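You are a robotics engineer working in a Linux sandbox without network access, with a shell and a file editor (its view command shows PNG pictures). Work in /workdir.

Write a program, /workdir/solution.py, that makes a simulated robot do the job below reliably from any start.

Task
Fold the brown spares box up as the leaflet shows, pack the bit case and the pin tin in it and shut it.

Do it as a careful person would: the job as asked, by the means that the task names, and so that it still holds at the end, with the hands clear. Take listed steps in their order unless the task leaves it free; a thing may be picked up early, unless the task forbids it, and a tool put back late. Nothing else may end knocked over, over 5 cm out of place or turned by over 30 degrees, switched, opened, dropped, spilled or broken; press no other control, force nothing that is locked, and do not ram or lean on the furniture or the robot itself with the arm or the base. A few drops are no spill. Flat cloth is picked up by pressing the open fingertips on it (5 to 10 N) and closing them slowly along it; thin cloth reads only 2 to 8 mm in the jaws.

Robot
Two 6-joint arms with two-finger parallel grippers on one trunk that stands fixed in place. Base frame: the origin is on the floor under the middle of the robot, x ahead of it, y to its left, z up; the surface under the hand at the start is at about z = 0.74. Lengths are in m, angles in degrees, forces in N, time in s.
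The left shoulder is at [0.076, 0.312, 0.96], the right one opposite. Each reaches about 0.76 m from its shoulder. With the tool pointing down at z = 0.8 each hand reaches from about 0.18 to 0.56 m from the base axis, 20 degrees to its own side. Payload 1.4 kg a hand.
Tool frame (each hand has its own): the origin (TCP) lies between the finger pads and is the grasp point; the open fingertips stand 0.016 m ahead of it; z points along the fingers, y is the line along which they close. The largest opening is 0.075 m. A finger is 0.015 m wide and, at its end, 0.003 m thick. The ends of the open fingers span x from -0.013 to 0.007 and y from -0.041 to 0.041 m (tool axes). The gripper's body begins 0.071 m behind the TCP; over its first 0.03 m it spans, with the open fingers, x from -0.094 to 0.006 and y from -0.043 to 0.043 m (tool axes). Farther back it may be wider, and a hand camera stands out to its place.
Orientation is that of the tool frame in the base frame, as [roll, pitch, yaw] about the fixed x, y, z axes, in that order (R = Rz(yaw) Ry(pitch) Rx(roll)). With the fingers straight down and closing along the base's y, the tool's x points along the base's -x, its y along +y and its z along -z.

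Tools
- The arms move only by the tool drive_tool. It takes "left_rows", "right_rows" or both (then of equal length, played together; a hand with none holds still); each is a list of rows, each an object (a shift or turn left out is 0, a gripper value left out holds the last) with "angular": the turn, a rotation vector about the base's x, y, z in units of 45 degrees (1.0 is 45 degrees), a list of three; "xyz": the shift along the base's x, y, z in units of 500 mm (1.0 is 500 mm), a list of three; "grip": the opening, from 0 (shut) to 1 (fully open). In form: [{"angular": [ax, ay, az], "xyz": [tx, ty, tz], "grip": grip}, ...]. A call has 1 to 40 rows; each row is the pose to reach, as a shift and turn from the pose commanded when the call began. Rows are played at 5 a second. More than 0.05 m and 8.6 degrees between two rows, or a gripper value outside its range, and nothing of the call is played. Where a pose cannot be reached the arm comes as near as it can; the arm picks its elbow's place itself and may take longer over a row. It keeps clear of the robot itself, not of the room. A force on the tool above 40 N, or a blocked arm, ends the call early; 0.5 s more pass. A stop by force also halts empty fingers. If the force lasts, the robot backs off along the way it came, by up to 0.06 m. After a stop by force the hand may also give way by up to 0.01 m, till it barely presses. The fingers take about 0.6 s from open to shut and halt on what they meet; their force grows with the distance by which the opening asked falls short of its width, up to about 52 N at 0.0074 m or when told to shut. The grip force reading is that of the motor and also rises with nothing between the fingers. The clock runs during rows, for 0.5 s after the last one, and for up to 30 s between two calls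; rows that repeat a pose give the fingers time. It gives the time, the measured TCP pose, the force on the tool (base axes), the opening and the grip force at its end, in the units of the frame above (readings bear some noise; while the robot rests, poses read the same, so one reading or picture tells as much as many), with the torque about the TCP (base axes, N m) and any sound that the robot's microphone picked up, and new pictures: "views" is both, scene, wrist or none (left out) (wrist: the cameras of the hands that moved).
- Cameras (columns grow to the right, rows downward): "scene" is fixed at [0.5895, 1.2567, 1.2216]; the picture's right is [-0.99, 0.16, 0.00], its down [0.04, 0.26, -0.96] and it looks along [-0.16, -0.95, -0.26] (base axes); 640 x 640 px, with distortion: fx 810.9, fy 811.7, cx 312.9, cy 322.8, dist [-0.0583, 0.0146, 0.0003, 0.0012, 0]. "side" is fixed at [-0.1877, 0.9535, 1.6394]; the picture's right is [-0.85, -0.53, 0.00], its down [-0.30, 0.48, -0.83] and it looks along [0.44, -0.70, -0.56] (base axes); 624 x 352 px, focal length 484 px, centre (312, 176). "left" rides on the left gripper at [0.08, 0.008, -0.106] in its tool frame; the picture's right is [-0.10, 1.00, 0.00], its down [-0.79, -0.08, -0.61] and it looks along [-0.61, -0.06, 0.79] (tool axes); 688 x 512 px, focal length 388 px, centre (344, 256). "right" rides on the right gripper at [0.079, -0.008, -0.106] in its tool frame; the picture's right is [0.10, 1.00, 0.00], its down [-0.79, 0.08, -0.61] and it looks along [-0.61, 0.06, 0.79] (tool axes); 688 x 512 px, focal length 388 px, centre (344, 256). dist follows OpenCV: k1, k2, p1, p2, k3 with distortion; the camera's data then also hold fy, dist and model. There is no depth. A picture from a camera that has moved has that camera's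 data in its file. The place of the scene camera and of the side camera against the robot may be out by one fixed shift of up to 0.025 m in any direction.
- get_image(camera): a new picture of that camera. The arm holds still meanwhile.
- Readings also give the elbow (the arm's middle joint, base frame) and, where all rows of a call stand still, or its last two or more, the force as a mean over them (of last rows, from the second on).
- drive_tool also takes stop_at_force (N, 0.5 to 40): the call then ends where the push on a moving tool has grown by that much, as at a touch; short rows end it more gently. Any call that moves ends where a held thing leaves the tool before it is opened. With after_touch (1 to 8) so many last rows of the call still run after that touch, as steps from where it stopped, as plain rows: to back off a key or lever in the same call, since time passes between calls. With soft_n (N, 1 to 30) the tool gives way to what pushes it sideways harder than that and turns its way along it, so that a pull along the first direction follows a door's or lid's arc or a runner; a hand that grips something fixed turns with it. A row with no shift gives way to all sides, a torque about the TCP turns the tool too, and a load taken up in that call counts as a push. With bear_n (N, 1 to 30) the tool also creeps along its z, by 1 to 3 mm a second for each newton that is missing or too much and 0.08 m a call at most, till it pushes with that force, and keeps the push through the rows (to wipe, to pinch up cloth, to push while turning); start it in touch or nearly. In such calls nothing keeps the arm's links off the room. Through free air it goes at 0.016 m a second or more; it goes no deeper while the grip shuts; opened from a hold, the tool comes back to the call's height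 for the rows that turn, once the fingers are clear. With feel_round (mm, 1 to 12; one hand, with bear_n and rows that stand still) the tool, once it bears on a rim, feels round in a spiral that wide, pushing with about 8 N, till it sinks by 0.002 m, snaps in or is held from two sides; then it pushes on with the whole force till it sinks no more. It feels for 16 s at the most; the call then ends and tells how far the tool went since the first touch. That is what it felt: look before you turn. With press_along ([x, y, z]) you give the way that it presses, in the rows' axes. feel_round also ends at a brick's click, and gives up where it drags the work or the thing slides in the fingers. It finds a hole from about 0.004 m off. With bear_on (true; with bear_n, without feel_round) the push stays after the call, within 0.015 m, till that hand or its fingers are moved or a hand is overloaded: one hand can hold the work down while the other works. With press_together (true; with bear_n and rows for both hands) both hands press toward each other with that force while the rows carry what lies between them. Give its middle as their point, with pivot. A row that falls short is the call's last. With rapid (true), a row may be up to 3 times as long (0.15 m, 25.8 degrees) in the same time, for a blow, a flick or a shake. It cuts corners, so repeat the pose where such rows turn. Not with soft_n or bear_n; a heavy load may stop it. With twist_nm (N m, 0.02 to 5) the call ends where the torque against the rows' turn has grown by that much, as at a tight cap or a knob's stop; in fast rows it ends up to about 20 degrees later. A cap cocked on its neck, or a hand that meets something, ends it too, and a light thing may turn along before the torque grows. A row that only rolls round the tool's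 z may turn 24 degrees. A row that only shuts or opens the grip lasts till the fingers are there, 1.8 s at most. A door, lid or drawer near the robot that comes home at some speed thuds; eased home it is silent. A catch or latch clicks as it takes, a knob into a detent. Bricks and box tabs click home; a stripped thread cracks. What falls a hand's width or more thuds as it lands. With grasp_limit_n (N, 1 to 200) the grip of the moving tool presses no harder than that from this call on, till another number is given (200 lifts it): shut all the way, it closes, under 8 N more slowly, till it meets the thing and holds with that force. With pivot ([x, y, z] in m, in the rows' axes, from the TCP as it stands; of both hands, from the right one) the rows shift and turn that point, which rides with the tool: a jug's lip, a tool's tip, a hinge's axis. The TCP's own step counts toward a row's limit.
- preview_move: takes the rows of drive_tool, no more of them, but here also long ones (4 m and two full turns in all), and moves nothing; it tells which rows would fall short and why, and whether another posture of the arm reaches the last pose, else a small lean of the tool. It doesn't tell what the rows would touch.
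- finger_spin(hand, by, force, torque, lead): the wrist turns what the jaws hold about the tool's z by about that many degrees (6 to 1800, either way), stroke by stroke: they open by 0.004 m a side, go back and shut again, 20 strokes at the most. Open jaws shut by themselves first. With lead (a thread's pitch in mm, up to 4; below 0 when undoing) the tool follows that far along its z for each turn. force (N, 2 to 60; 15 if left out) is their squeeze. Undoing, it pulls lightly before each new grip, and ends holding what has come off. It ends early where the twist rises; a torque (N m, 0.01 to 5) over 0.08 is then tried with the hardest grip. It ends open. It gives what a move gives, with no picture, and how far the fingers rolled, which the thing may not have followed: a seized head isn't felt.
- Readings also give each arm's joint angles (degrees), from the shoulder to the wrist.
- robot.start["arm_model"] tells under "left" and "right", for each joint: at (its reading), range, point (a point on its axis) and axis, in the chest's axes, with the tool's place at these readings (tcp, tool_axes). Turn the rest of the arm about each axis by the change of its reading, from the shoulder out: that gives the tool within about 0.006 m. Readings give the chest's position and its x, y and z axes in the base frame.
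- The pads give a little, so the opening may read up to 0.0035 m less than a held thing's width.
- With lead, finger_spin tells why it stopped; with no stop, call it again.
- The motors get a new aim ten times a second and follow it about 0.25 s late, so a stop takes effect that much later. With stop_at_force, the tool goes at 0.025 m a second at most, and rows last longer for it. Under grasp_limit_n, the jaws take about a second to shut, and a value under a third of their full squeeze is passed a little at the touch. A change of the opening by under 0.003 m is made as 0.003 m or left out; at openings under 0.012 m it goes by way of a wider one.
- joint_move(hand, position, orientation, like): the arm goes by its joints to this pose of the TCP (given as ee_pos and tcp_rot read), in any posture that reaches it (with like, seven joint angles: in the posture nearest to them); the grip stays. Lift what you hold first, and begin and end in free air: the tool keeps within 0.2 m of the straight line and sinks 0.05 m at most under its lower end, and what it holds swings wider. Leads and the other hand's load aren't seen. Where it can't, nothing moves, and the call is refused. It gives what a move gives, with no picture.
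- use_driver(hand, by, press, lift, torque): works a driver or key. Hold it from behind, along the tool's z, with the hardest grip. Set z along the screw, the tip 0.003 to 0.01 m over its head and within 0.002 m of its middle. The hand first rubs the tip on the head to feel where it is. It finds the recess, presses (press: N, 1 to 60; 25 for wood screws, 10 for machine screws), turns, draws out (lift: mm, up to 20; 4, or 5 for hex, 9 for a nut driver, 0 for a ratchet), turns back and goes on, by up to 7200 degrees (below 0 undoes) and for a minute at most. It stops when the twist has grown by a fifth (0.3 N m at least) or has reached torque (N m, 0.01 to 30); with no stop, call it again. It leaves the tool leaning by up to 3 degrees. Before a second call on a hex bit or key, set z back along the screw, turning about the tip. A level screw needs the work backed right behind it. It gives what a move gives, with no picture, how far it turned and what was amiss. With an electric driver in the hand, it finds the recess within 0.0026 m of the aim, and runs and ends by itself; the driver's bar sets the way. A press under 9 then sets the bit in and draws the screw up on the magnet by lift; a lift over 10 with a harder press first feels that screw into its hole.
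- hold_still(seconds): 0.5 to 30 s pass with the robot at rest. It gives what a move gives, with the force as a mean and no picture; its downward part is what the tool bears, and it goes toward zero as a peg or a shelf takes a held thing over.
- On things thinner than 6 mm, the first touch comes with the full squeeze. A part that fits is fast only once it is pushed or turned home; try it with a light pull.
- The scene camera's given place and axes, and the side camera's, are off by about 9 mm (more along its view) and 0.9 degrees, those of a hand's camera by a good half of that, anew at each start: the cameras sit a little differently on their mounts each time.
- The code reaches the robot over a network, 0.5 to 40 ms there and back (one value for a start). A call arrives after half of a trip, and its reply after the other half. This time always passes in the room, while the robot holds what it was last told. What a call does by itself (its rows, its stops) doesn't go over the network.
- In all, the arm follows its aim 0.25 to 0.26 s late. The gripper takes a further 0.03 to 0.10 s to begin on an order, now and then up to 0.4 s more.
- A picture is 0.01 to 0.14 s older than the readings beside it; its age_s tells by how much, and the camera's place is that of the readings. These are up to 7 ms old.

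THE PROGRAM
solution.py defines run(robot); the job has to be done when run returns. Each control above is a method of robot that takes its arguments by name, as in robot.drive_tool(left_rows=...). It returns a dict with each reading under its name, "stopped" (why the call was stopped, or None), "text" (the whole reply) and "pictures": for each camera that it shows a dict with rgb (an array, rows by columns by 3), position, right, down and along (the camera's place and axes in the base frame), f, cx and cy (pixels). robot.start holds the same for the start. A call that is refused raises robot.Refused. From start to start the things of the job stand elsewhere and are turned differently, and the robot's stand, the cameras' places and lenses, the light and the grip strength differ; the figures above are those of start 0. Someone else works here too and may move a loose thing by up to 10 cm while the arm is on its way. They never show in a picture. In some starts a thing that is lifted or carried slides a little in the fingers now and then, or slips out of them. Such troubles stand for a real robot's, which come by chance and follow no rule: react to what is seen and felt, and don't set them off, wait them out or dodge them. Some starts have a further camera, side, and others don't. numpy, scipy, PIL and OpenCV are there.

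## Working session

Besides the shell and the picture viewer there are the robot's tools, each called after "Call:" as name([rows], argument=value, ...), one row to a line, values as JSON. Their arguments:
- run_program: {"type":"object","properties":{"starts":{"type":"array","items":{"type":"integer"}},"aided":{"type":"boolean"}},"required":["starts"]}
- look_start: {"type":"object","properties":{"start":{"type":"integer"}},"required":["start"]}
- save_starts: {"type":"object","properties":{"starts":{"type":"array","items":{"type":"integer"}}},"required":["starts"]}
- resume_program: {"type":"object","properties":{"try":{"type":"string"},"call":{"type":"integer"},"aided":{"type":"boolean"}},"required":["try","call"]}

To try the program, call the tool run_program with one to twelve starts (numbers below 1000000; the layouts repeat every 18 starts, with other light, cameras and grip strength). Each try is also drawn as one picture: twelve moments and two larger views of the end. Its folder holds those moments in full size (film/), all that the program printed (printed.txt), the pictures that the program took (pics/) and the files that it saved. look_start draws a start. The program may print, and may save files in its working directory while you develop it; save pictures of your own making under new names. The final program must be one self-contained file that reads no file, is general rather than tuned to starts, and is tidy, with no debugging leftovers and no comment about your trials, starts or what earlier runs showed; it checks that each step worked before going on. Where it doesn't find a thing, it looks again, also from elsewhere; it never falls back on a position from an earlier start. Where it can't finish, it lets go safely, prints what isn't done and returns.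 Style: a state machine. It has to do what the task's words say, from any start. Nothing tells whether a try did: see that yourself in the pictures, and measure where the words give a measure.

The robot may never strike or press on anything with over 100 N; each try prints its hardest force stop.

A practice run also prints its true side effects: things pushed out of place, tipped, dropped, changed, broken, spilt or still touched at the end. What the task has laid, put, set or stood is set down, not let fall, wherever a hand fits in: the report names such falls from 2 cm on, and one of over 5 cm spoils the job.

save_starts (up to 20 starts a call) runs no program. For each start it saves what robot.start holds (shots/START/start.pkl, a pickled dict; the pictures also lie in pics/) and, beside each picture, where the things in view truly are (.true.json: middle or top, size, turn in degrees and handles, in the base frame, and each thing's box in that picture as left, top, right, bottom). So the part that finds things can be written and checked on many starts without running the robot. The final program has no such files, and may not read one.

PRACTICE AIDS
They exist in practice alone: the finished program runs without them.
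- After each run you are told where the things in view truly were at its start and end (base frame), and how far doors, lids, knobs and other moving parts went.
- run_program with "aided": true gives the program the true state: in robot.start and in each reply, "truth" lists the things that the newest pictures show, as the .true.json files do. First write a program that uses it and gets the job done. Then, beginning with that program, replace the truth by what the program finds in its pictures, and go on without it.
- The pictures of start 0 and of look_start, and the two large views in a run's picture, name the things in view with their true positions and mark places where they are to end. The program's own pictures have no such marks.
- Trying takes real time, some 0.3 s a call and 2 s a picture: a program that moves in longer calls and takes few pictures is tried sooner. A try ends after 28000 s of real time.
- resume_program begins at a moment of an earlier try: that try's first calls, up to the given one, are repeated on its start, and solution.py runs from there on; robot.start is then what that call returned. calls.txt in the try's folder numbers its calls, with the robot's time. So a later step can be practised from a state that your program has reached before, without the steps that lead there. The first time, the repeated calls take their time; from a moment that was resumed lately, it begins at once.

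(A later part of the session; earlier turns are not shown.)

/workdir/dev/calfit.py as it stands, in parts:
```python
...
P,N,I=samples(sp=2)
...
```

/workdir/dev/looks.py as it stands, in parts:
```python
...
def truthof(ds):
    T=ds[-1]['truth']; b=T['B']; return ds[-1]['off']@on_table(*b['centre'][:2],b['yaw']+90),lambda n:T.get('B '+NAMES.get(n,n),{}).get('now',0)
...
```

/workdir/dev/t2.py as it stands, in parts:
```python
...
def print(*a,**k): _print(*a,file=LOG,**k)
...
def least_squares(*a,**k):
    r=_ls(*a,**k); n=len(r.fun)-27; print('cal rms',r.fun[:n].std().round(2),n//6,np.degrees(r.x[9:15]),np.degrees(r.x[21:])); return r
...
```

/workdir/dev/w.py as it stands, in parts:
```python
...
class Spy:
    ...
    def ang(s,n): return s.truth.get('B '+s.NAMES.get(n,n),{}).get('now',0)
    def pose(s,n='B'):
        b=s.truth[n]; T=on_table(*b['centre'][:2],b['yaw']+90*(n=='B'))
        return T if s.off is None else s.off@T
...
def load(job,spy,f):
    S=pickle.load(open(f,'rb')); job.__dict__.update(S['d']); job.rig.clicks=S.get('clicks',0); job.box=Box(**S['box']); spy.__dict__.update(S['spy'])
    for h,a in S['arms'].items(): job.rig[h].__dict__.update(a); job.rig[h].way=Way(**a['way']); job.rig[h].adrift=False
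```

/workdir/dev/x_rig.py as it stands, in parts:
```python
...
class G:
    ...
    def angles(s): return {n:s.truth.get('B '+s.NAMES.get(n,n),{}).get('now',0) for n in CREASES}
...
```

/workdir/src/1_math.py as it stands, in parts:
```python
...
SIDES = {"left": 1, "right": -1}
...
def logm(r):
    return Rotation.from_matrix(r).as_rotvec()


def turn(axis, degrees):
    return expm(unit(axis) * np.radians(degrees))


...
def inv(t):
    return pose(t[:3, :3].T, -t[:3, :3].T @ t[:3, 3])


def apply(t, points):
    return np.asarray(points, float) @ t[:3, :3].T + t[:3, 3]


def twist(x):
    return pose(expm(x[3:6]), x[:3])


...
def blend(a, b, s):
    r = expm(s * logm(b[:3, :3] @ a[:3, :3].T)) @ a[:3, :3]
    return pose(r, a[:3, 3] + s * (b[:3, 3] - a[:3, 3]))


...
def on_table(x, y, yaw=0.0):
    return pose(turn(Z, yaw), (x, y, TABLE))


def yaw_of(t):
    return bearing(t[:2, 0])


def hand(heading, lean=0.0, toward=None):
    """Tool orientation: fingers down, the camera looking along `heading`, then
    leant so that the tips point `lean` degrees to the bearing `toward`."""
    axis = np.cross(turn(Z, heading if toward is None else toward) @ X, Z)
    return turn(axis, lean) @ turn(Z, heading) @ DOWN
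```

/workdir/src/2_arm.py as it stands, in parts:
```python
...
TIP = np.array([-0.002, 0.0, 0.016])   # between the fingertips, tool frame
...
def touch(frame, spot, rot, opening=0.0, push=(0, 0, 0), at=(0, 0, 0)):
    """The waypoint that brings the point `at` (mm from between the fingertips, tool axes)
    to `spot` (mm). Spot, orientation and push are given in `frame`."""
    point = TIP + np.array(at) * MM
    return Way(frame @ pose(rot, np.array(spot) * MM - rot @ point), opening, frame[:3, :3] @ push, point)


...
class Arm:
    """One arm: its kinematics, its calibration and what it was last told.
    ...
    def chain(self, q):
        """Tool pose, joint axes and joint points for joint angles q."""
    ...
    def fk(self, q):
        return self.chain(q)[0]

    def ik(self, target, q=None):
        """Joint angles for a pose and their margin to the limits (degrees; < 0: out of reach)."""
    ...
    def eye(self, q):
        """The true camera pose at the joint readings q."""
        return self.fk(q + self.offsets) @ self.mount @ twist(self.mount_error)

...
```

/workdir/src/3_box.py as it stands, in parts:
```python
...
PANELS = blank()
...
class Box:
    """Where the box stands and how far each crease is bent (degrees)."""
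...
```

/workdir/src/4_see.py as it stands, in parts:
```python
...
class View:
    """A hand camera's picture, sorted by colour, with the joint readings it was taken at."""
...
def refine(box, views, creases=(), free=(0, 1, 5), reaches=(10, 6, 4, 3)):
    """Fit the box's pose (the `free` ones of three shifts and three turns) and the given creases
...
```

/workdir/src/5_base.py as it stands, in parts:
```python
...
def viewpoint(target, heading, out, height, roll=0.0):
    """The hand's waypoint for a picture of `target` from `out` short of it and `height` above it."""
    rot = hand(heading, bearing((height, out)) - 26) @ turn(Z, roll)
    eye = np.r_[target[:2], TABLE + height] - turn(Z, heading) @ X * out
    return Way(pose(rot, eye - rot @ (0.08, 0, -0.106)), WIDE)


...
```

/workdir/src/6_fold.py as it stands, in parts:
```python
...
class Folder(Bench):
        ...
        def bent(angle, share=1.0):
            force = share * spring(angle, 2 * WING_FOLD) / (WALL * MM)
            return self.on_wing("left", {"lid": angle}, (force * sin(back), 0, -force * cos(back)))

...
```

```bash
cd /workdir; cat > dev/cal2.py <<'E'
import sys; A=sys.argv[1:]; __name__='x'; exec(open('/workdir/dev/looks.py').read())
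np.set_printoptions(linewidth=200,suppress=True,precision=2)
# collect: q, side, camera pose in the true frame (from the picture and the true box)
def collect(tag):
    run=glob.glob(f'/workdir/runs/{tag}*')[0]; out=[]; fs=sorted(glob.glob(run+'/view*.pkl'))
    S=pickle.load(open(sorted(glob.glob(run+'/state*.pkl'),key=os.path.getmtime)[0],'rb')); off=S['spy']['off']
    arms={}
    for h,a in S['arms'].items(): arms[h]=Arm.__new__(Arm); arms[h].__dict__.update(a)
    for f in fs:
        d=pickle.load(open(f,'rb')); n=int(f[-7:-4]); d['off']=off
        if 'B' not in d['truth']: continue
        v=View(d['pic'],arms[d['side']],d['q']); P,ang=truthof([d]); box=Box(P).bent({k:ang(k) for k in PANELS})
        if max(box.angles.values())>30: continue
        b,nb,sh=refine(box,[v],(),free=range(6),reaches=(14,10,6,4,3))
        if nb>120 and sh>.9: out.append(dict(n=n,side=d['side'],q=d['q'],cam=inv(off)@P@inv(b.pose)@v.eye,nb=nb,cal=d['box'] is None,box=inv(off)@P))
    return {h:{k:v for k,v in a.__dict__.items() if k!='way'} for h,a in arms.items()},out
for t in A:
    r=collect(t); pickle.dump(r,open(f'/tmp/cal{t}.pkl','wb')); print(t,len(r[1]),sum(x['cal'] for x in r[1]))
E
python3 dev/cal2.py 088 062; sed -n 1,60p dev/calfit.py
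```

```text
088 66 22
062 70 20
import sys; sys.path.insert(0,'dev')
from flat import *
from scipy.optimize import least_squares
np.set_printoptions(linewidth=200,suppress=True,precision=2)
PP=pickle.load(open(sys.argv[1],'rb')); D=PP['data']; st=PP['start']
b=[t for t in st['truth'] if t['name']=='brown spares box'][0]
B=T_(Rz(b['yaw']+90),[*b['centre'][:2],0.743])
P,N,I=samples(sp=2)
K={h:Kin(st,h) for h in('left','right')}
HE={h:inv(T_(rpy(st[h+'_tcp_rot']),st[h+'_ee_pos']))@camT(st['pictures'][h]) for h in K}
obs=[]; prev={}
for i,d in enumerate(D):
    p=d['pic']; h=d['h']; r=fit(p,inv(camT(p))@B,P,N,ret=True)
    T=camT(p)@inv(HE[h]); q=K[h].ik(T,np.radians(np.array(d['o'][h+'_joint angles'])[J6]))[0]
    dq=q-prev.get(h,q); prev[h]=q
    if r is None: continue
    M,ok,y,n,e,H=r
    if (abs(e)<1).mean()<0.9 or ok.sum()<150: continue
    obs.append(dict(h=h,q=q,dq=dq,M=M,H=H,i=i,T=T))
print(len(obs),'of',len(D))
def grav(k,q):
    T,J,Pj=k.fk(q,True); A=J[3:].T
    pts=[(1,0.5*(Pj[1]+Pj[2]),1.4),(2,0.5*(Pj[2]+Pj[3]),1.0),(3,Pj[4],0.45),(4,Pj[5],0.4),(5,T[:3,3]+T[:3,:3]@[-0.02,0,-0.11],0.8)]
    t=np.zeros(6)
    for j,c,m in pts: t[:j+1]+=(np.cross(c-Pj[:j+1],[0,0,-9.81*m])*A[:j+1]).sum(1)
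    return t
for o in obs: o['g']=grav(K[o['h']],o['q'])
def X6(x): return T_(rv(x[3:]),x[:3])
def run(use):
    def pred(x,o):
        a=x[3:].reshape(2,-1)[int(o['h']=='right')]
        dq=a[6:12]+use[0]*a[12:18]*o['g']+use[1]*a[18:24]*np.sign(o['dq'])+use[2]*a[24:30]*np.sign(o['g'])+use[3]*a[30:36]*(o['q']-[0,.7,1.2,1.,1.57,0])
        return X6(use[4]*a[36:42])@K[o['h']].fk(o['q']+dq)@HE[o['h']]@X6(a[:6]), T_(Rz(np.degrees(x[2])),[x[0],x[1],0])@B
    def err(x,o):
        C,Bx=pred(x,o); E=o['M']@inv(inv(C)@Bx); return np.r_[E[:3,3],logr(E[:3,:3])]
    def res(x):
        out=[]
        for o in obs:
            e=err(x,o); e[:3]+=np.cross(e[3:],[0,0,0.13]); out.append(e/np.r_[[1e-3]*3,[np.radians(.25)]*3])
        return np.r_[np.concatenate(out),x[:3]/[.002,.002,.005],x[3:]/np.tile(np.r_[[.005]*3,[.01]*3,[.05]*6,[.05]*6,[.02]*12,[.03]*6,[.005]*3,[.01]*3],2)]
    r=least_squares(res,np.zeros(3+84),x_scale=0.01,max_nfev=8)
    e=r.fun[:6*len(obs)].reshape(-1,6); print(use,'rms mm',e[:,:3].std(0),'deg',e[:,3:].std(0)*.25)
    for a in r.x[3:].reshape(2,-1): print('   he',a[:3]*1000,np.degrees(a[3:6]),'off',np.degrees(a[6:12]),*[np.degrees(a[12+6*j:18+6*j]) for j in range(4) if use[j]],a[36:39]*1000 if use[4] else '',np.degrees(a[39:42]) if use[4] else '')
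for use in eval(sys.argv[2]): run(use)
```

```bash
cd /workdir; cat > dev/cal3.py <<'E'
import sys; A=sys.argv[1:]; __name__='x'; exec(open('/workdir/dev/looks.py').read())
np.set_printoptions(linewidth=200,suppress=True,precision=2)
def loadcal(t):
    ar,obs=pickle.load(open(f'/tmp/cal{t}.pkl','rb')); arms={}
    for h,a in ar.items(): arms[h]=Arm.__new__(Arm); arms[h].__dict__.update(a)
    for o in obs: o['g']=grav(arms[o['side']],o['q'])
    return arms,obs
def grav(k,q):
    T,A_,Pj=k.chain(q)
    pts=[(1,0.5*(Pj[1]+Pj[2]),1.4),(2,0.5*(Pj[2]+Pj[3]),1.0),(3,Pj[4],0.45),(4,Pj[5],0.4),(5,T[:3,3]+T[:3,:3]@[-0.02,0,-0.11],0.8)]
    t=np.zeros(6)
    for j,c,m in pts: t[:j+1]+=(np.cross(c-Pj[:j+1],[0,0,-9.81*m])*A_[:j+1]).sum(1)
    return t
if A and A[0]!='-':
  for t in A:
    arms,obs=loadcal(t)
    for h,arm in arms.items():
        O=[o for o in obs if o['side']==h]; seen=[]; 
        O=[o for o in O if not any(np.abs(o['q']-s).max()<.12 for s in seen) and not seen.append(o['q'])]
        print(t,h,len(O),'prog',arm.mount_error[:3]*1e3,np.degrees(arm.mount_error[3:]),np.degrees(arm.offsets))
        for use in ([0,0,0,0],[1,0,0,0],[0,1,0,0],[0,0,1,0],[0,0,0,1],[1,0,0,1],[1,1,0,0]):
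            def res(a):
                out=[]
                for o in O:
                    dq=a[6:12]+use[0]*a[12:18]*o['g']+use[1]*a[18:24]*np.tanh(o['g']/.05)+use[2]*a[24:30]*(o['q']-[0,.7,1.2,1.,1.57,0])
                    Bs=pose(p=arm.points[0]); C=Bs@twist(use[3]*a[30:36])@inv(Bs)@arm.fk(o['q']+dq)@arm.mount@twist(a[:6]); m=inv(o['cam'])@C; r=logm(m[:3,:3])
                    out+=[(m[:3,3]+np.cross(r,(0,0,.15)))/1e-3,r/np.radians(.25)]
                return np.r_[np.concatenate(out),a/np.r_[[.005]*3,[.01]*3,[.05]*6,[.02]*6,[.02]*12,[.005]*3,[.02]*3]]
            r=least_squares(res,np.zeros(36),x_scale=.01,max_nfev=8); e=r.fun[:6*len(O)].reshape(-1,6); a=r.x
            print(' ',use,'rms',e[:,:3].std(0),e[:,3:].std(0)*.25,'he',a[:3]*1e3,np.degrees(a[3:6]),'off',np.degrees(a[6:12]),*[np.degrees(a[12+6*j:18+6*j]) for j in range(3) if use[j]],*([a[30:33]*1e3,np.degrees(a[33:])] if use[3] else []))
E
python3 dev/cal3.py 088 062
```

```text
088 left 16 prog [ 1.46  0.07 -1.81] [0.19 0.01 0.21] [-0.18  0.52  0.81  1.57  0.8  -0.17]
  [0, 0, 0, 0] rms [2.31 1.8  1.71] [0.29 0.28 0.21] he [ 0.91 -2.05  2.76] [ 0.05 -0.16 -0.05] off [-0.62  1.97 -2.4   3.23  0.92 -2.15]
  [1, 0, 0, 0] rms [1.8  1.23 1.31] [0.41 0.26 0.21] he [ 1.03 -2.31  2.31] [-0.09 -0.1  -0.01] off [-0.61  3.05 -3.46  3.21  0.88 -2.14] [-0.   -0.1   0.16  0.45 -1.01 -0.81]
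  [0, 1, 0, 0] rms [1.79 1.61 1.83] [0.33 0.27 0.23] he [ 0.71 -2.15  2.98] [-0.11 -0.18 -0.05] off [-0.65  1.77 -2.16  3.02  0.95 -2.19] [-0.    0.28 -0.35  0.41 -0.22 -0.13]
  [0, 0, 1, 0] rms [1.29 1.28 0.93] [0.36 0.28 0.3 ] he [ 1.27 -2.41  2.03] [-0.03 -0.12 -0.03] off [-0.15  1.98 -2.64  3.32  0.9  -2.09] [-0.67 -0.94 -0.2  -0.64  0.23 -0.03]
  [0, 0, 0, 1] rms [0.65 0.63 0.55] [0.12 0.23 0.15] he [ 1.67 -2.44  0.8 ] [-0.17 -0.08 -0.06] off [ 0.26  0.84 -0.23  2.76  0.8  -1.28] [11.44 -0.68 -0.69] [ 0.02 -0.34 -0.04]
  [1, 0, 0, 1] rms [0.61 0.55 0.52] [0.13 0.2  0.13] he [ 1.68 -3.39  1.61] [-0.05 -0.08 -0.06] off [ 0.26  1.02 -1.13  2.55  0.81 -1.29] [ 0.    0.01  0.17  0.42  0.89 -0.21] [11.35 -0.81  0.69] [-0.13 -0.54 -0.04]
  [1, 1, 0, 0] rms [1.7  1.22 1.3 ] [0.41 0.26 0.22] he [ 0.9  -2.24  2.34] [-0.13 -0.12 -0.01] off [-0.63  2.64 -2.79  3.12  0.9  -2.17] [ 0.   -0.1   0.11  0.24 -0.46 -0.06] [ 0.    0.42 -0.45  0.2  -0.13 -0.14]
088 right 13 prog [ 1.38 -3.18  1.56] [ 0.57  0.27 -0.28] [ 0.39  0.37  0.47  0.98  0.86 -0.41]
  [0, 0, 0, 0] rms [1.52 1.75 1.18] [0.22 0.29 0.24] he [ 1.52 -6.16  5.07] [0.52 0.37 0.22] off [-0.69  0.81 -1.27  2.17  1.17 -0.17]
  [1, 0, 0, 0] rms [1.16 1.35 1.  ] [0.32 0.29 0.23] he [ 1.44 -7.    5.46] [0.49 0.31 0.18] off [-0.68  1.18 -1.53  2.22  1.13 -0.17] [ 0.   -0.03 -0.02  0.89 -0.22  0.01]
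  [0, 1, 0, 0] rms [1.36 1.51 1.13] [0.27 0.27 0.23] he [ 1.64 -6.42  5.35] [0.42 0.4  0.24] off [-0.69  0.77 -1.23  2.07  1.22 -0.16] [-0.    0.12 -0.2   0.33 -0.12  0.04]
  [0, 0, 1, 0] rms [0.82 1.26 0.97] [0.26 0.23 0.3 ] he [ 1.13 -6.64  5.18] [0.44 0.32 0.2 ] off [-0.25  0.98 -1.76  2.46  1.15 -0.11] [-0.58 -0.04  0.48 -0.23 -0.11  0.07]
  [0, 0, 0, 1] rms [0.61 0.78 0.8 ] [0.2  0.17 0.2 ] he [ 0.68 -5.    2.43] [0.33 0.32 0.23] off [-0.28  0.4   0.17  2.01  1.05  0.16] [ 6.77  2.71 -3.69] [ 0.22 -0.62 -0.04]
  [1, 0, 0, 1] rms [0.59 0.69 0.57] [0.15 0.15 0.13] he [ 0.89 -5.78  3.24] [0.45 0.28 0.2 ] off [-0.24 -0.25 -0.12  1.93  1.09  0.19] [-0.    0.07  0.08  0.65  0.94  0.68] [ 7.93  3.26 -3.66] [ 0.53 -0.83 -0.04]
  [1, 1, 0, 0] rms [1.14 1.29 1.  ] [0.34 0.27 0.23] he [ 1.49 -6.98  5.54] [0.44 0.33 0.2 ] off [-0.68  1.05 -0.98  2.19  1.15 -0.16] [-0.   -0.03 -0.09  0.65  0.42  0.04] [ 0.    0.17 -0.16  0.17 -0.16  0.01]
062 left 15 prog [ -3.35  -1.37 -10.73] [-0.1   0.44  0.58] [ 1.38  0.26  0.09 -1.63 -0.79 -1.91]
  [0, 0, 0, 0] rms [1.23 0.81 1.31] [0.24 0.26 0.2 ] he [ -3.87  -1.96 -10.84] [-0.16  0.55  0.62] off [ 0.15 -0.56  0.93 -1.66 -0.84 -1.39]
  [1, 0, 0, 0] rms [1.06 0.74 0.96] [0.23 0.3  0.19] he [ -3.87  -2.2  -10.48] [-0.09  0.49  0.58] off [ 0.17 -1.54 -0.11 -1.74 -0.78 -1.38] [-0.    0.12  0.2   0.59  0.51  0.6 ]
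  [0, 1, 0, 0] rms [1.14 0.82 1.19] [0.25 0.27 0.19] he [ -3.92  -2.26 -10.65] [-0.15  0.51  0.6 ] off [ 0.16 -0.49  0.73 -1.67 -0.81 -1.38] [ 0.   -0.08  0.12  0.15  0.06  0.18]
  [0, 0, 1, 0] rms [1.14 0.66 0.87] [0.23 0.29 0.22] he [ -3.94  -2.13 -10.17] [-0.11  0.53  0.62] off [-0.09 -0.34  0.8  -1.56 -0.83 -1.41] [ 0.36  0.77  0.22  0.23 -0.07 -0.03]
  [0, 0, 0, 1] rms [0.72 0.54 0.47] [0.13 0.2  0.15] he [ -3.57  -1.44 -10.51] [-0.04  0.41  0.55] off [-0.63  0.32  0.15 -1.58 -1.14 -2.17] [-5.8  -1.85 -0.59] [ 0.07 -0.46  0.1 ]
  [1, 0, 0, 1] rms [0.64 0.48 0.41] [0.12 0.21 0.13] he [ -3.6   -1.9  -10.16] [-0.    0.39  0.53] off [-0.6   0.08 -0.63 -1.74 -1.11 -2.13] [0.   0.04 0.16 0.43 0.33 0.38] [-5.51 -1.82  0.14] [ 0.01 -0.55  0.1 ]
  [1, 1, 0, 0] rms [1.07 0.72 0.91] [0.22 0.29 0.19] he [ -3.89  -2.16 -10.55] [-0.09  0.49  0.58] off [ 0.16 -1.32  0.14 -1.76 -0.79 -1.38] [ 0.    0.12  0.14  0.05  0.33 -0.03] [ 0.   -0.21  0.02  0.21  0.02  0.17]
062 right 11 prog [5.39 4.3  0.91] [-0.29 -0.16 -0.24] [-1.05  0.05  0.23  2.75  2.76  0.35]
  [0, 0, 0, 0] rms [2.37 1.98 1.79] [0.28 0.3  0.21] he [4.88 5.89 1.29] [-0.26  0.16 -0.11] off [-0.78  1.36 -1.37  2.71  2.71 -0.99]
  [1, 0, 0, 0] rms [2.02 1.31 1.42] [0.37 0.31 0.22] he [4.8  5.13 1.02] [-0.37  0.08 -0.17] off [-0.76  2.49 -2.24  2.8   2.66 -0.99] [-0.   -0.1   0.09  0.51 -0.84  0.01]
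  [0, 1, 0, 0] rms [2.06 1.82 1.9 ] [0.32 0.29 0.23] he [5.05 5.66 1.59] [-0.36  0.21 -0.08] off [-0.78  1.22 -1.3   2.43  2.77 -0.99] [ 0.    0.2  -0.21  0.5  -0.19  0.  ]
  [0, 0, 1, 0] rms [1.36 1.25 1.13] [0.32 0.31 0.32] he [4.49 4.99 0.42] [-0.33  0.08 -0.15] off [-0.07  1.49 -1.81  2.97  2.7  -0.89] [-0.74 -0.85 -0.11 -0.65  0.09 -0.02]
  [0, 0, 0, 1] rms [0.46 0.6  0.53] [0.15 0.17 0.13] he [ 4.53  4.98 -0.09] [-0.35  0.01 -0.16] off [ 0.24 -0.04  0.26  2.82  2.74 -0.02] [11.25  1.62 -2.41] [ 0.01 -0.07  0.04]
  [1, 0, 0, 1] rms [0.39 0.55 0.49] [0.1  0.14 0.1 ] he [4.76 4.1  0.72] [-0.26 -0.05 -0.21] off [ 0.33 -0.38  0.01  2.86  2.77  0.06] [-0.    0.04  0.02  0.6   0.71  0.19] [12.04  1.63 -2.52] [ 0.22 -0.11  0.05]
  [1, 1, 0, 0] rms [2.01 1.3  1.4 ] [0.38 0.31 0.22] he [4.75 5.16 0.94] [-0.36  0.06 -0.18] off [-0.76  2.16 -2.06  2.82  2.65 -0.98] [ 0.   -0.1   0.12  0.57 -0.1   0.14] [-0.    0.35 -0.33 -0.06 -0.15 -0.04]
```

```bash
cd /workdir; cat > dev/cal4.py <<'E'
import sys; B_=sys.argv[1:]; sys.argv=['x','-']; exec(open('/workdir/dev/cal3.py').read())
SAG=np.radians([0,.04,.1,.55,.6,.3])
def tool(arm,a,q,g,use):
    Bs=pose(p=arm.points[0]); return Bs@twist(a[12:18]*([use[0]]*3+[use[1]]*3))@inv(Bs)@arm.fk(q+a[6:12]+use[2]*SAG*g)
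def fit(arms,O,use,known):
    def res(x):
        out=[]; W=twist((x[0],x[1],0,0,0,x[2])) if not known else np.eye(4)
        for o in O:
            a=x[3:].reshape(2,18)[int(o['side']=='right')]; arm=arms[o['side']]
            m=inv(W@o['cam'])@tool(arm,a,o['q'],o['g'],use)@arm.mount@twist(a[:6]); r=logm(m[:3,:3])
            out+=[(m[:3,3]+np.cross(r,(0,0,.15)))/5e-4,r/np.radians(.15)]
        return np.r_[np.concatenate(out),x/np.r_[.05,.05,.1,np.tile([.004]*3+[.007]*3+[.01]*3+[.035]*3+[.007,.003,.003]+[.004]*3,2)]]
    r=least_squares(res,np.zeros(39),x_scale=.01,loss='soft_l1',f_scale=2,max_nfev=12); return r.x,r.fun[:6*len(O)].std()
for t in B_:
    arms,obs=loadcal(t); seen=[]
    O=[o for o in obs if not any(np.abs(o['q']-s).max()<.12 and h==o['side'] for s,h in seen) and not seen.append((o['q'],o['side']))]
    ref,rr=fit(arms,O,(1,1,1),True); print(t,'ref',round(rr,2),ref[3:].reshape(2,18)[:,12:15]*1e3,np.degrees(ref[3:].reshape(2,18)[:,15:]))
    box=Box(on_table(.384,.075)); C=[o for o in obs if o['cal']][4 if t=='088' else 2:]
    for use in ((0,0,0),(1,0,0),(1,0,1),(1,1,0),(1,1,1)):
        x,rms=fit(arms,C,use,False); X_=dict(zip(SIDES,x[3:].reshape(2,18))); R_=dict(zip(SIDES,ref[3:].reshape(2,18)))
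        def both(h,w,cam):
            arm=arms[h]; q=arm.ik(w.pose)[0]; g=grav(arm,q); a,b=tool(arm,X_[h],q,g,use),tool(arm,R_[h],q,g,(1,1,1))
            return (a@arm.mount@twist(X_[h][:6]),b@arm.mount@twist(R_[h][:6])) if cam else (a,b)
        D=[]
        for h,e in SIDES.items():
            a,b=both(h,viewpoint(apply(box.pose,(.015,0,0)),-e*78,.215,.27),1); D.append(a@inv(b))
        D=blend(*D,.5); E=[]
        for h,e in SIDES.items():
            for spot,rot in (((0,e*130,5),hand(0,35,-e*80)),((70,e*60,20),turn(X,-e*20)@hand(e*20,5,0)),((-70,e*60,20),hand(-e*115,25,-e*50)),((-60,e*36,30),hand(-e*90,22)),((130,e*90,80),hand(-e*60,60))):
                a,b=both(h,touch(box.pose,spot,rot),0); E.append((apply(a,TIP)-apply(D@b,TIP))*1e3)
        E=np.array(E); print(use,len(C),round(rms,2),'tip rms',np.sqrt((E**2).mean(0)),'max',np.abs(E).max(0),'common',(apply(D,box.pose[:3,3])-box.pose[:3,3])*1e3,round(yaw_of(D),1))
        if use==(0,0,0): print(E.T.round(1))
E
python3 dev/cal4.py 088 062
```

```text
088 ref 1.16 [[12.2  -0.89 -0.4 ]
 [ 7.48  2.81 -3.25]] [[-0.08 -0.36 -0.05]
 [ 0.32 -0.54 -0.03]]
(0, 0, 0) 18 1.16 tip rms [1.37 0.95 1.09] max [2.24 1.5  2.09] common [-10.67   2.22  -0.41] 0.5
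[[-1.9 -0.8 -1.  -1.4  0.9 -2.2 -1.  -1.6 -1.6 -0. ]
 [-0.5 -1.1  0.6  0.3 -1.3 -1.5 -0.3 -1.5 -1.  -0.1]
 [-1.3 -1.  -1.4 -1.5 -0.5  0.2  0.5  0.6  0.3  2.1]]
(1, 0, 0) 18 1.07 tip rms [1.2  0.84 1.3 ] max [2.48 1.23 2.26] common [-10.03   1.34  -0.62] 0.5
(1, 0, 1) 18 1.44 tip rms [2.88 1.82 2.59] max [3.48 2.83 4.03] common [-6.28  1.78 -0.26] 0.4
(1, 1, 0) 18 0.99 tip rms [1.18 0.83 0.99] max [2.62 1.49 1.85] common [-9.84  1.25 -0.3 ] 0.5
(1, 1, 1) 18 1.07 tip rms [1.47 1.15 1.82] max [2.14 1.69 2.53] common [-7.45  0.75 -0.01] 0.4
062 ref 2.51 [[-1.61  0.94 -3.2 ]
 [ 9.24 -0.53  7.97]] [[-0.08 -0.3  -0.19]
 [-0.59 -0.52 -0.08]]
(0, 0, 0) 18 1.04 tip rms [1.83 3.41 2.91] max [3.92 5.48 6.37] common [-0.78 -8.89 -0.07] -1.7
[[-3.9 -1.7 -1.5 -0.8 -0.   0.4 -0.4  1.   0.   3.3]
 [ 2.6  3.1  0.3  0.4  3.8  4.2  4.6  3.1  2.6  5.5]
 [-0.5 -0.9  0.9 -0.4  1.4 -6.4 -2.7 -2.4 -1.7 -4.9]]
(1, 0, 0) 18 1.32 tip rms [1.39 2.22 2.57] max [2.84 3.74 5.63] common [-1.27 -1.63  0.02] -0.3
(1, 0, 1) 18 1.29 tip rms [0.72 2.29 1.87] max [1.24 3.2  3.68] common [-1.88 -2.15 -0.42] -0.2
(1, 1, 0) 18 0.89 tip rms [1.97 3.92 4.17] max [4.16 6.09 8.29] common [-1.78 -3.95  0.23] -0.7
(1, 1, 1) 18 0.94 tip rms [2.42 4.92 5.25] max [4.32 7.24 9.74] common [-3.2  -4.44 -0.04] -0.8
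```

```bash
cd /workdir; python3 - <<'E'
s=open('dev/cal4.py').read()
s=s.replace("r=least_squares(res,np.zeros(39),x_scale=.01,loss='soft_l1',f_scale=2,max_nfev=12); return r.x,r.fun[:6*len(O)].std()",
"""x=np.zeros(39)
    for it in range(5):
        f=res(x)
        if it<2: J=np.array([(res(x+d)-f)/1e-5 for d in np.eye(39)*1e-5]).T
        w=1/(1+(f/3)**2) if it>1 else np.ones(len(f)); w[-39:]=1
        x=x-np.linalg.solve(J.T*w@J,J.T@(w*f))
    return x,res(x)[:6*len(O)].std()""")
open('dev/cal4.py','w').write(s)
E
python3 dev/cal4.py 088 062
```

```text
088 ref 1.16 [[12.19 -0.91 -0.34]
 [ 7.43  2.81 -3.07]] [[-0.07 -0.35 -0.05]
 [ 0.28 -0.47 -0.04]]
(0, 0, 0) 18 1.16 tip rms [1.34 0.96 1.08] max [2.19 1.52 2.  ] common [-10.68   2.27  -0.39] 0.5
[[-1.9 -0.7 -0.9 -1.4  0.9 -2.2 -0.9 -1.5 -1.5  0. ]
 [-0.6 -1.1  0.6  0.3 -1.3 -1.4 -0.3 -1.5 -1.  -0. ]
 [-1.3 -1.  -1.4 -1.5 -0.5  0.1  0.4  0.4  0.1  2. ]]
(1, 0, 0) 18 1.07 tip rms [1.13 0.82 1.34] max [2.35 1.14 2.42] common [-10.07   1.36  -0.62] 0.5
(1, 0, 1) 18 1.0 tip rms [0.49 0.73 0.91] max [0.79 1.21 1.46] common [-10.42   1.3   -0.5 ] 0.5
(1, 1, 0) 18 0.99 tip rms [1.13 0.8  1.01] max [2.5  1.38 1.95] common [-9.87  1.27 -0.31] 0.5
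(1, 1, 1) 18 0.91 tip rms [0.69 0.56 0.62] max [1.35 0.96 0.92] common [-10.39   1.06  -0.12] 0.5
062 ref 0.99 [[-5.64 -1.92  0.73]
 [12.49  1.51 -3.28]] [[-0.02 -0.45  0.1 ]
 [ 0.19 -0.09  0.06]]
(0, 0, 0) 18 1.04 tip rms [1.2  0.93 1.7 ] max [1.91 1.45 2.98] common [-0.77 -8.51 -0.18] -1.7
[[-1.8 -0.6 -0.7 -1.1  1.1 -1.9 -0.9 -1.3 -1.4  0.2]
 [-0.6 -1.2 -0.3 -0.4 -1.2 -1.3 -0.4 -1.4 -1.  -0.1]
 [-2.2 -1.5 -1.9 -1.9 -1.   1.   1.4  0.8  0.7  3. ]]
(1, 0, 0) 18 0.95 tip rms [1.23 0.61 1.18] max [2.66 0.96 1.84] common [-1.89 -3.28 -0.21] -0.8
(1, 0, 1) 18 0.9 tip rms [0.5  0.4  0.94] max [0.92 0.52 1.38] common [-2.83 -3.25 -0.38] -0.8
(1, 1, 0) 18 0.9 tip rms [1.09 0.5  1.1 ] max [1.95 0.89 1.71] common [-1.75 -3.72  0.1 ] -0.8
(1, 1, 1) 18 0.8 tip rms [0.24 0.34 0.51] max [0.32 0.58 0.8 ] common [-2.82 -3.78 -0.06] -0.8
```

```bash
cd /workdir; cat > dev/cal5.py <<'E'
import sys; B_=sys.argv[1:]; sys.argv=['x','-']; exec(open('/workdir/dev/cal3.py').read())
sets=[]
for t in B_:
    arms,obs=loadcal(t); seen=[]
    O=[o for o in obs if not any(np.abs(o['q']-s).max()<.12 and h==o['side'] for s,h in seen) and not seen.append((o['q'],o['side']))]
    for h in SIDES: sets.append((arms[h],[o for o in O if o['side']==h]))
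def lever(arm,q,c):
    t,axes,points=arm.chain(q); return (np.cross(apply(t,c)-points,-Z)*axes).sum(1)
def res(x):
    out=[]; c=np.array([-.02,0,-.11])+x[6:9]
    for (arm,O),a in zip(sets,x[9:].reshape(-1,18)):
        Bs=pose(p=arm.points[0]); F=Bs@twist(a[12:])@inv(Bs)
        for o in O:
            m=inv(o['cam'])@F@arm.fk(o['q']+a[6:12]+x[:6]*lever(arm,o['q'],c))@arm.mount@twist(a[:6]); r=logm(m[:3,:3])
            out+=[(m[:3,3]+np.cross(r,(0,0,.15)))/5e-4,r/np.radians(.15)]
    return np.r_[np.concatenate(out),x/np.r_[[.2]*6,.02,.001,.02,np.tile([.004]*3+[.007]*3+[.01]*3+[.035]*3+[.007,.003,.003]+[.004]*3,len(sets))]]
n=9+18*len(sets); x=np.zeros(n)
for it in range(4):
    f=res(x); J=np.array([(res(x+d)-f)/1e-5 for d in np.eye(n)*1e-5]).T; x=x-np.linalg.solve(J.T@J,J.T@f)
f=res(x)[:-n]; print(f.std(),f.reshape(-1,6).std(0)); np.set_printoptions(precision=3); print(x[:9],np.sqrt(np.diag(np.linalg.inv(J.T@J)))[:9]); np.set_printoptions(precision=2)
for a in x[9:].reshape(-1,18): print(a[:3]*1e3,np.degrees(a[3:6]),np.degrees(a[6:12]),a[12:15]*1e3,np.degrees(a[15:]))
E
python3 dev/cal5.py 088 062
```

```text
1.072119134086885 [1.12 1.16 1.1  0.87 1.27 0.86]
[ 0.     0.024  0.029  0.111  0.149  0.051  0.001  0.    -0.005] [0.2   0.004 0.013 0.028 0.045 0.079 0.009 0.001 0.015]
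[ 1.66 -3.36  1.48] [ 0.01 -0.11 -0.07] [ 0.3   0.26 -0.52  2.72  0.9  -1.24] [11.97 -0.97  0.08] [-0.11 -0.36 -0.05]
[ 0.87 -5.96  3.18] [0.51 0.3  0.22] [-0.25 -0.26 -0.16  2.02  1.11  0.17] [ 7.3   2.94 -2.96] [ 0.35 -0.57 -0.04]
[ -3.73  -2.19 -10.05] [0.1  0.38 0.5 ] [-0.62 -0.04 -0.16 -1.66 -1.04 -2.18] [-5.63 -1.99  0.47] [-0.03 -0.52  0.1 ]
[4.87 4.28 0.39] [-0.19 -0.07 -0.19] [ 0.37 -0.58 -0.25  3.02  2.78  0.07] [12.48  1.57 -2.97] [ 0.22 -0.1   0.06]
```

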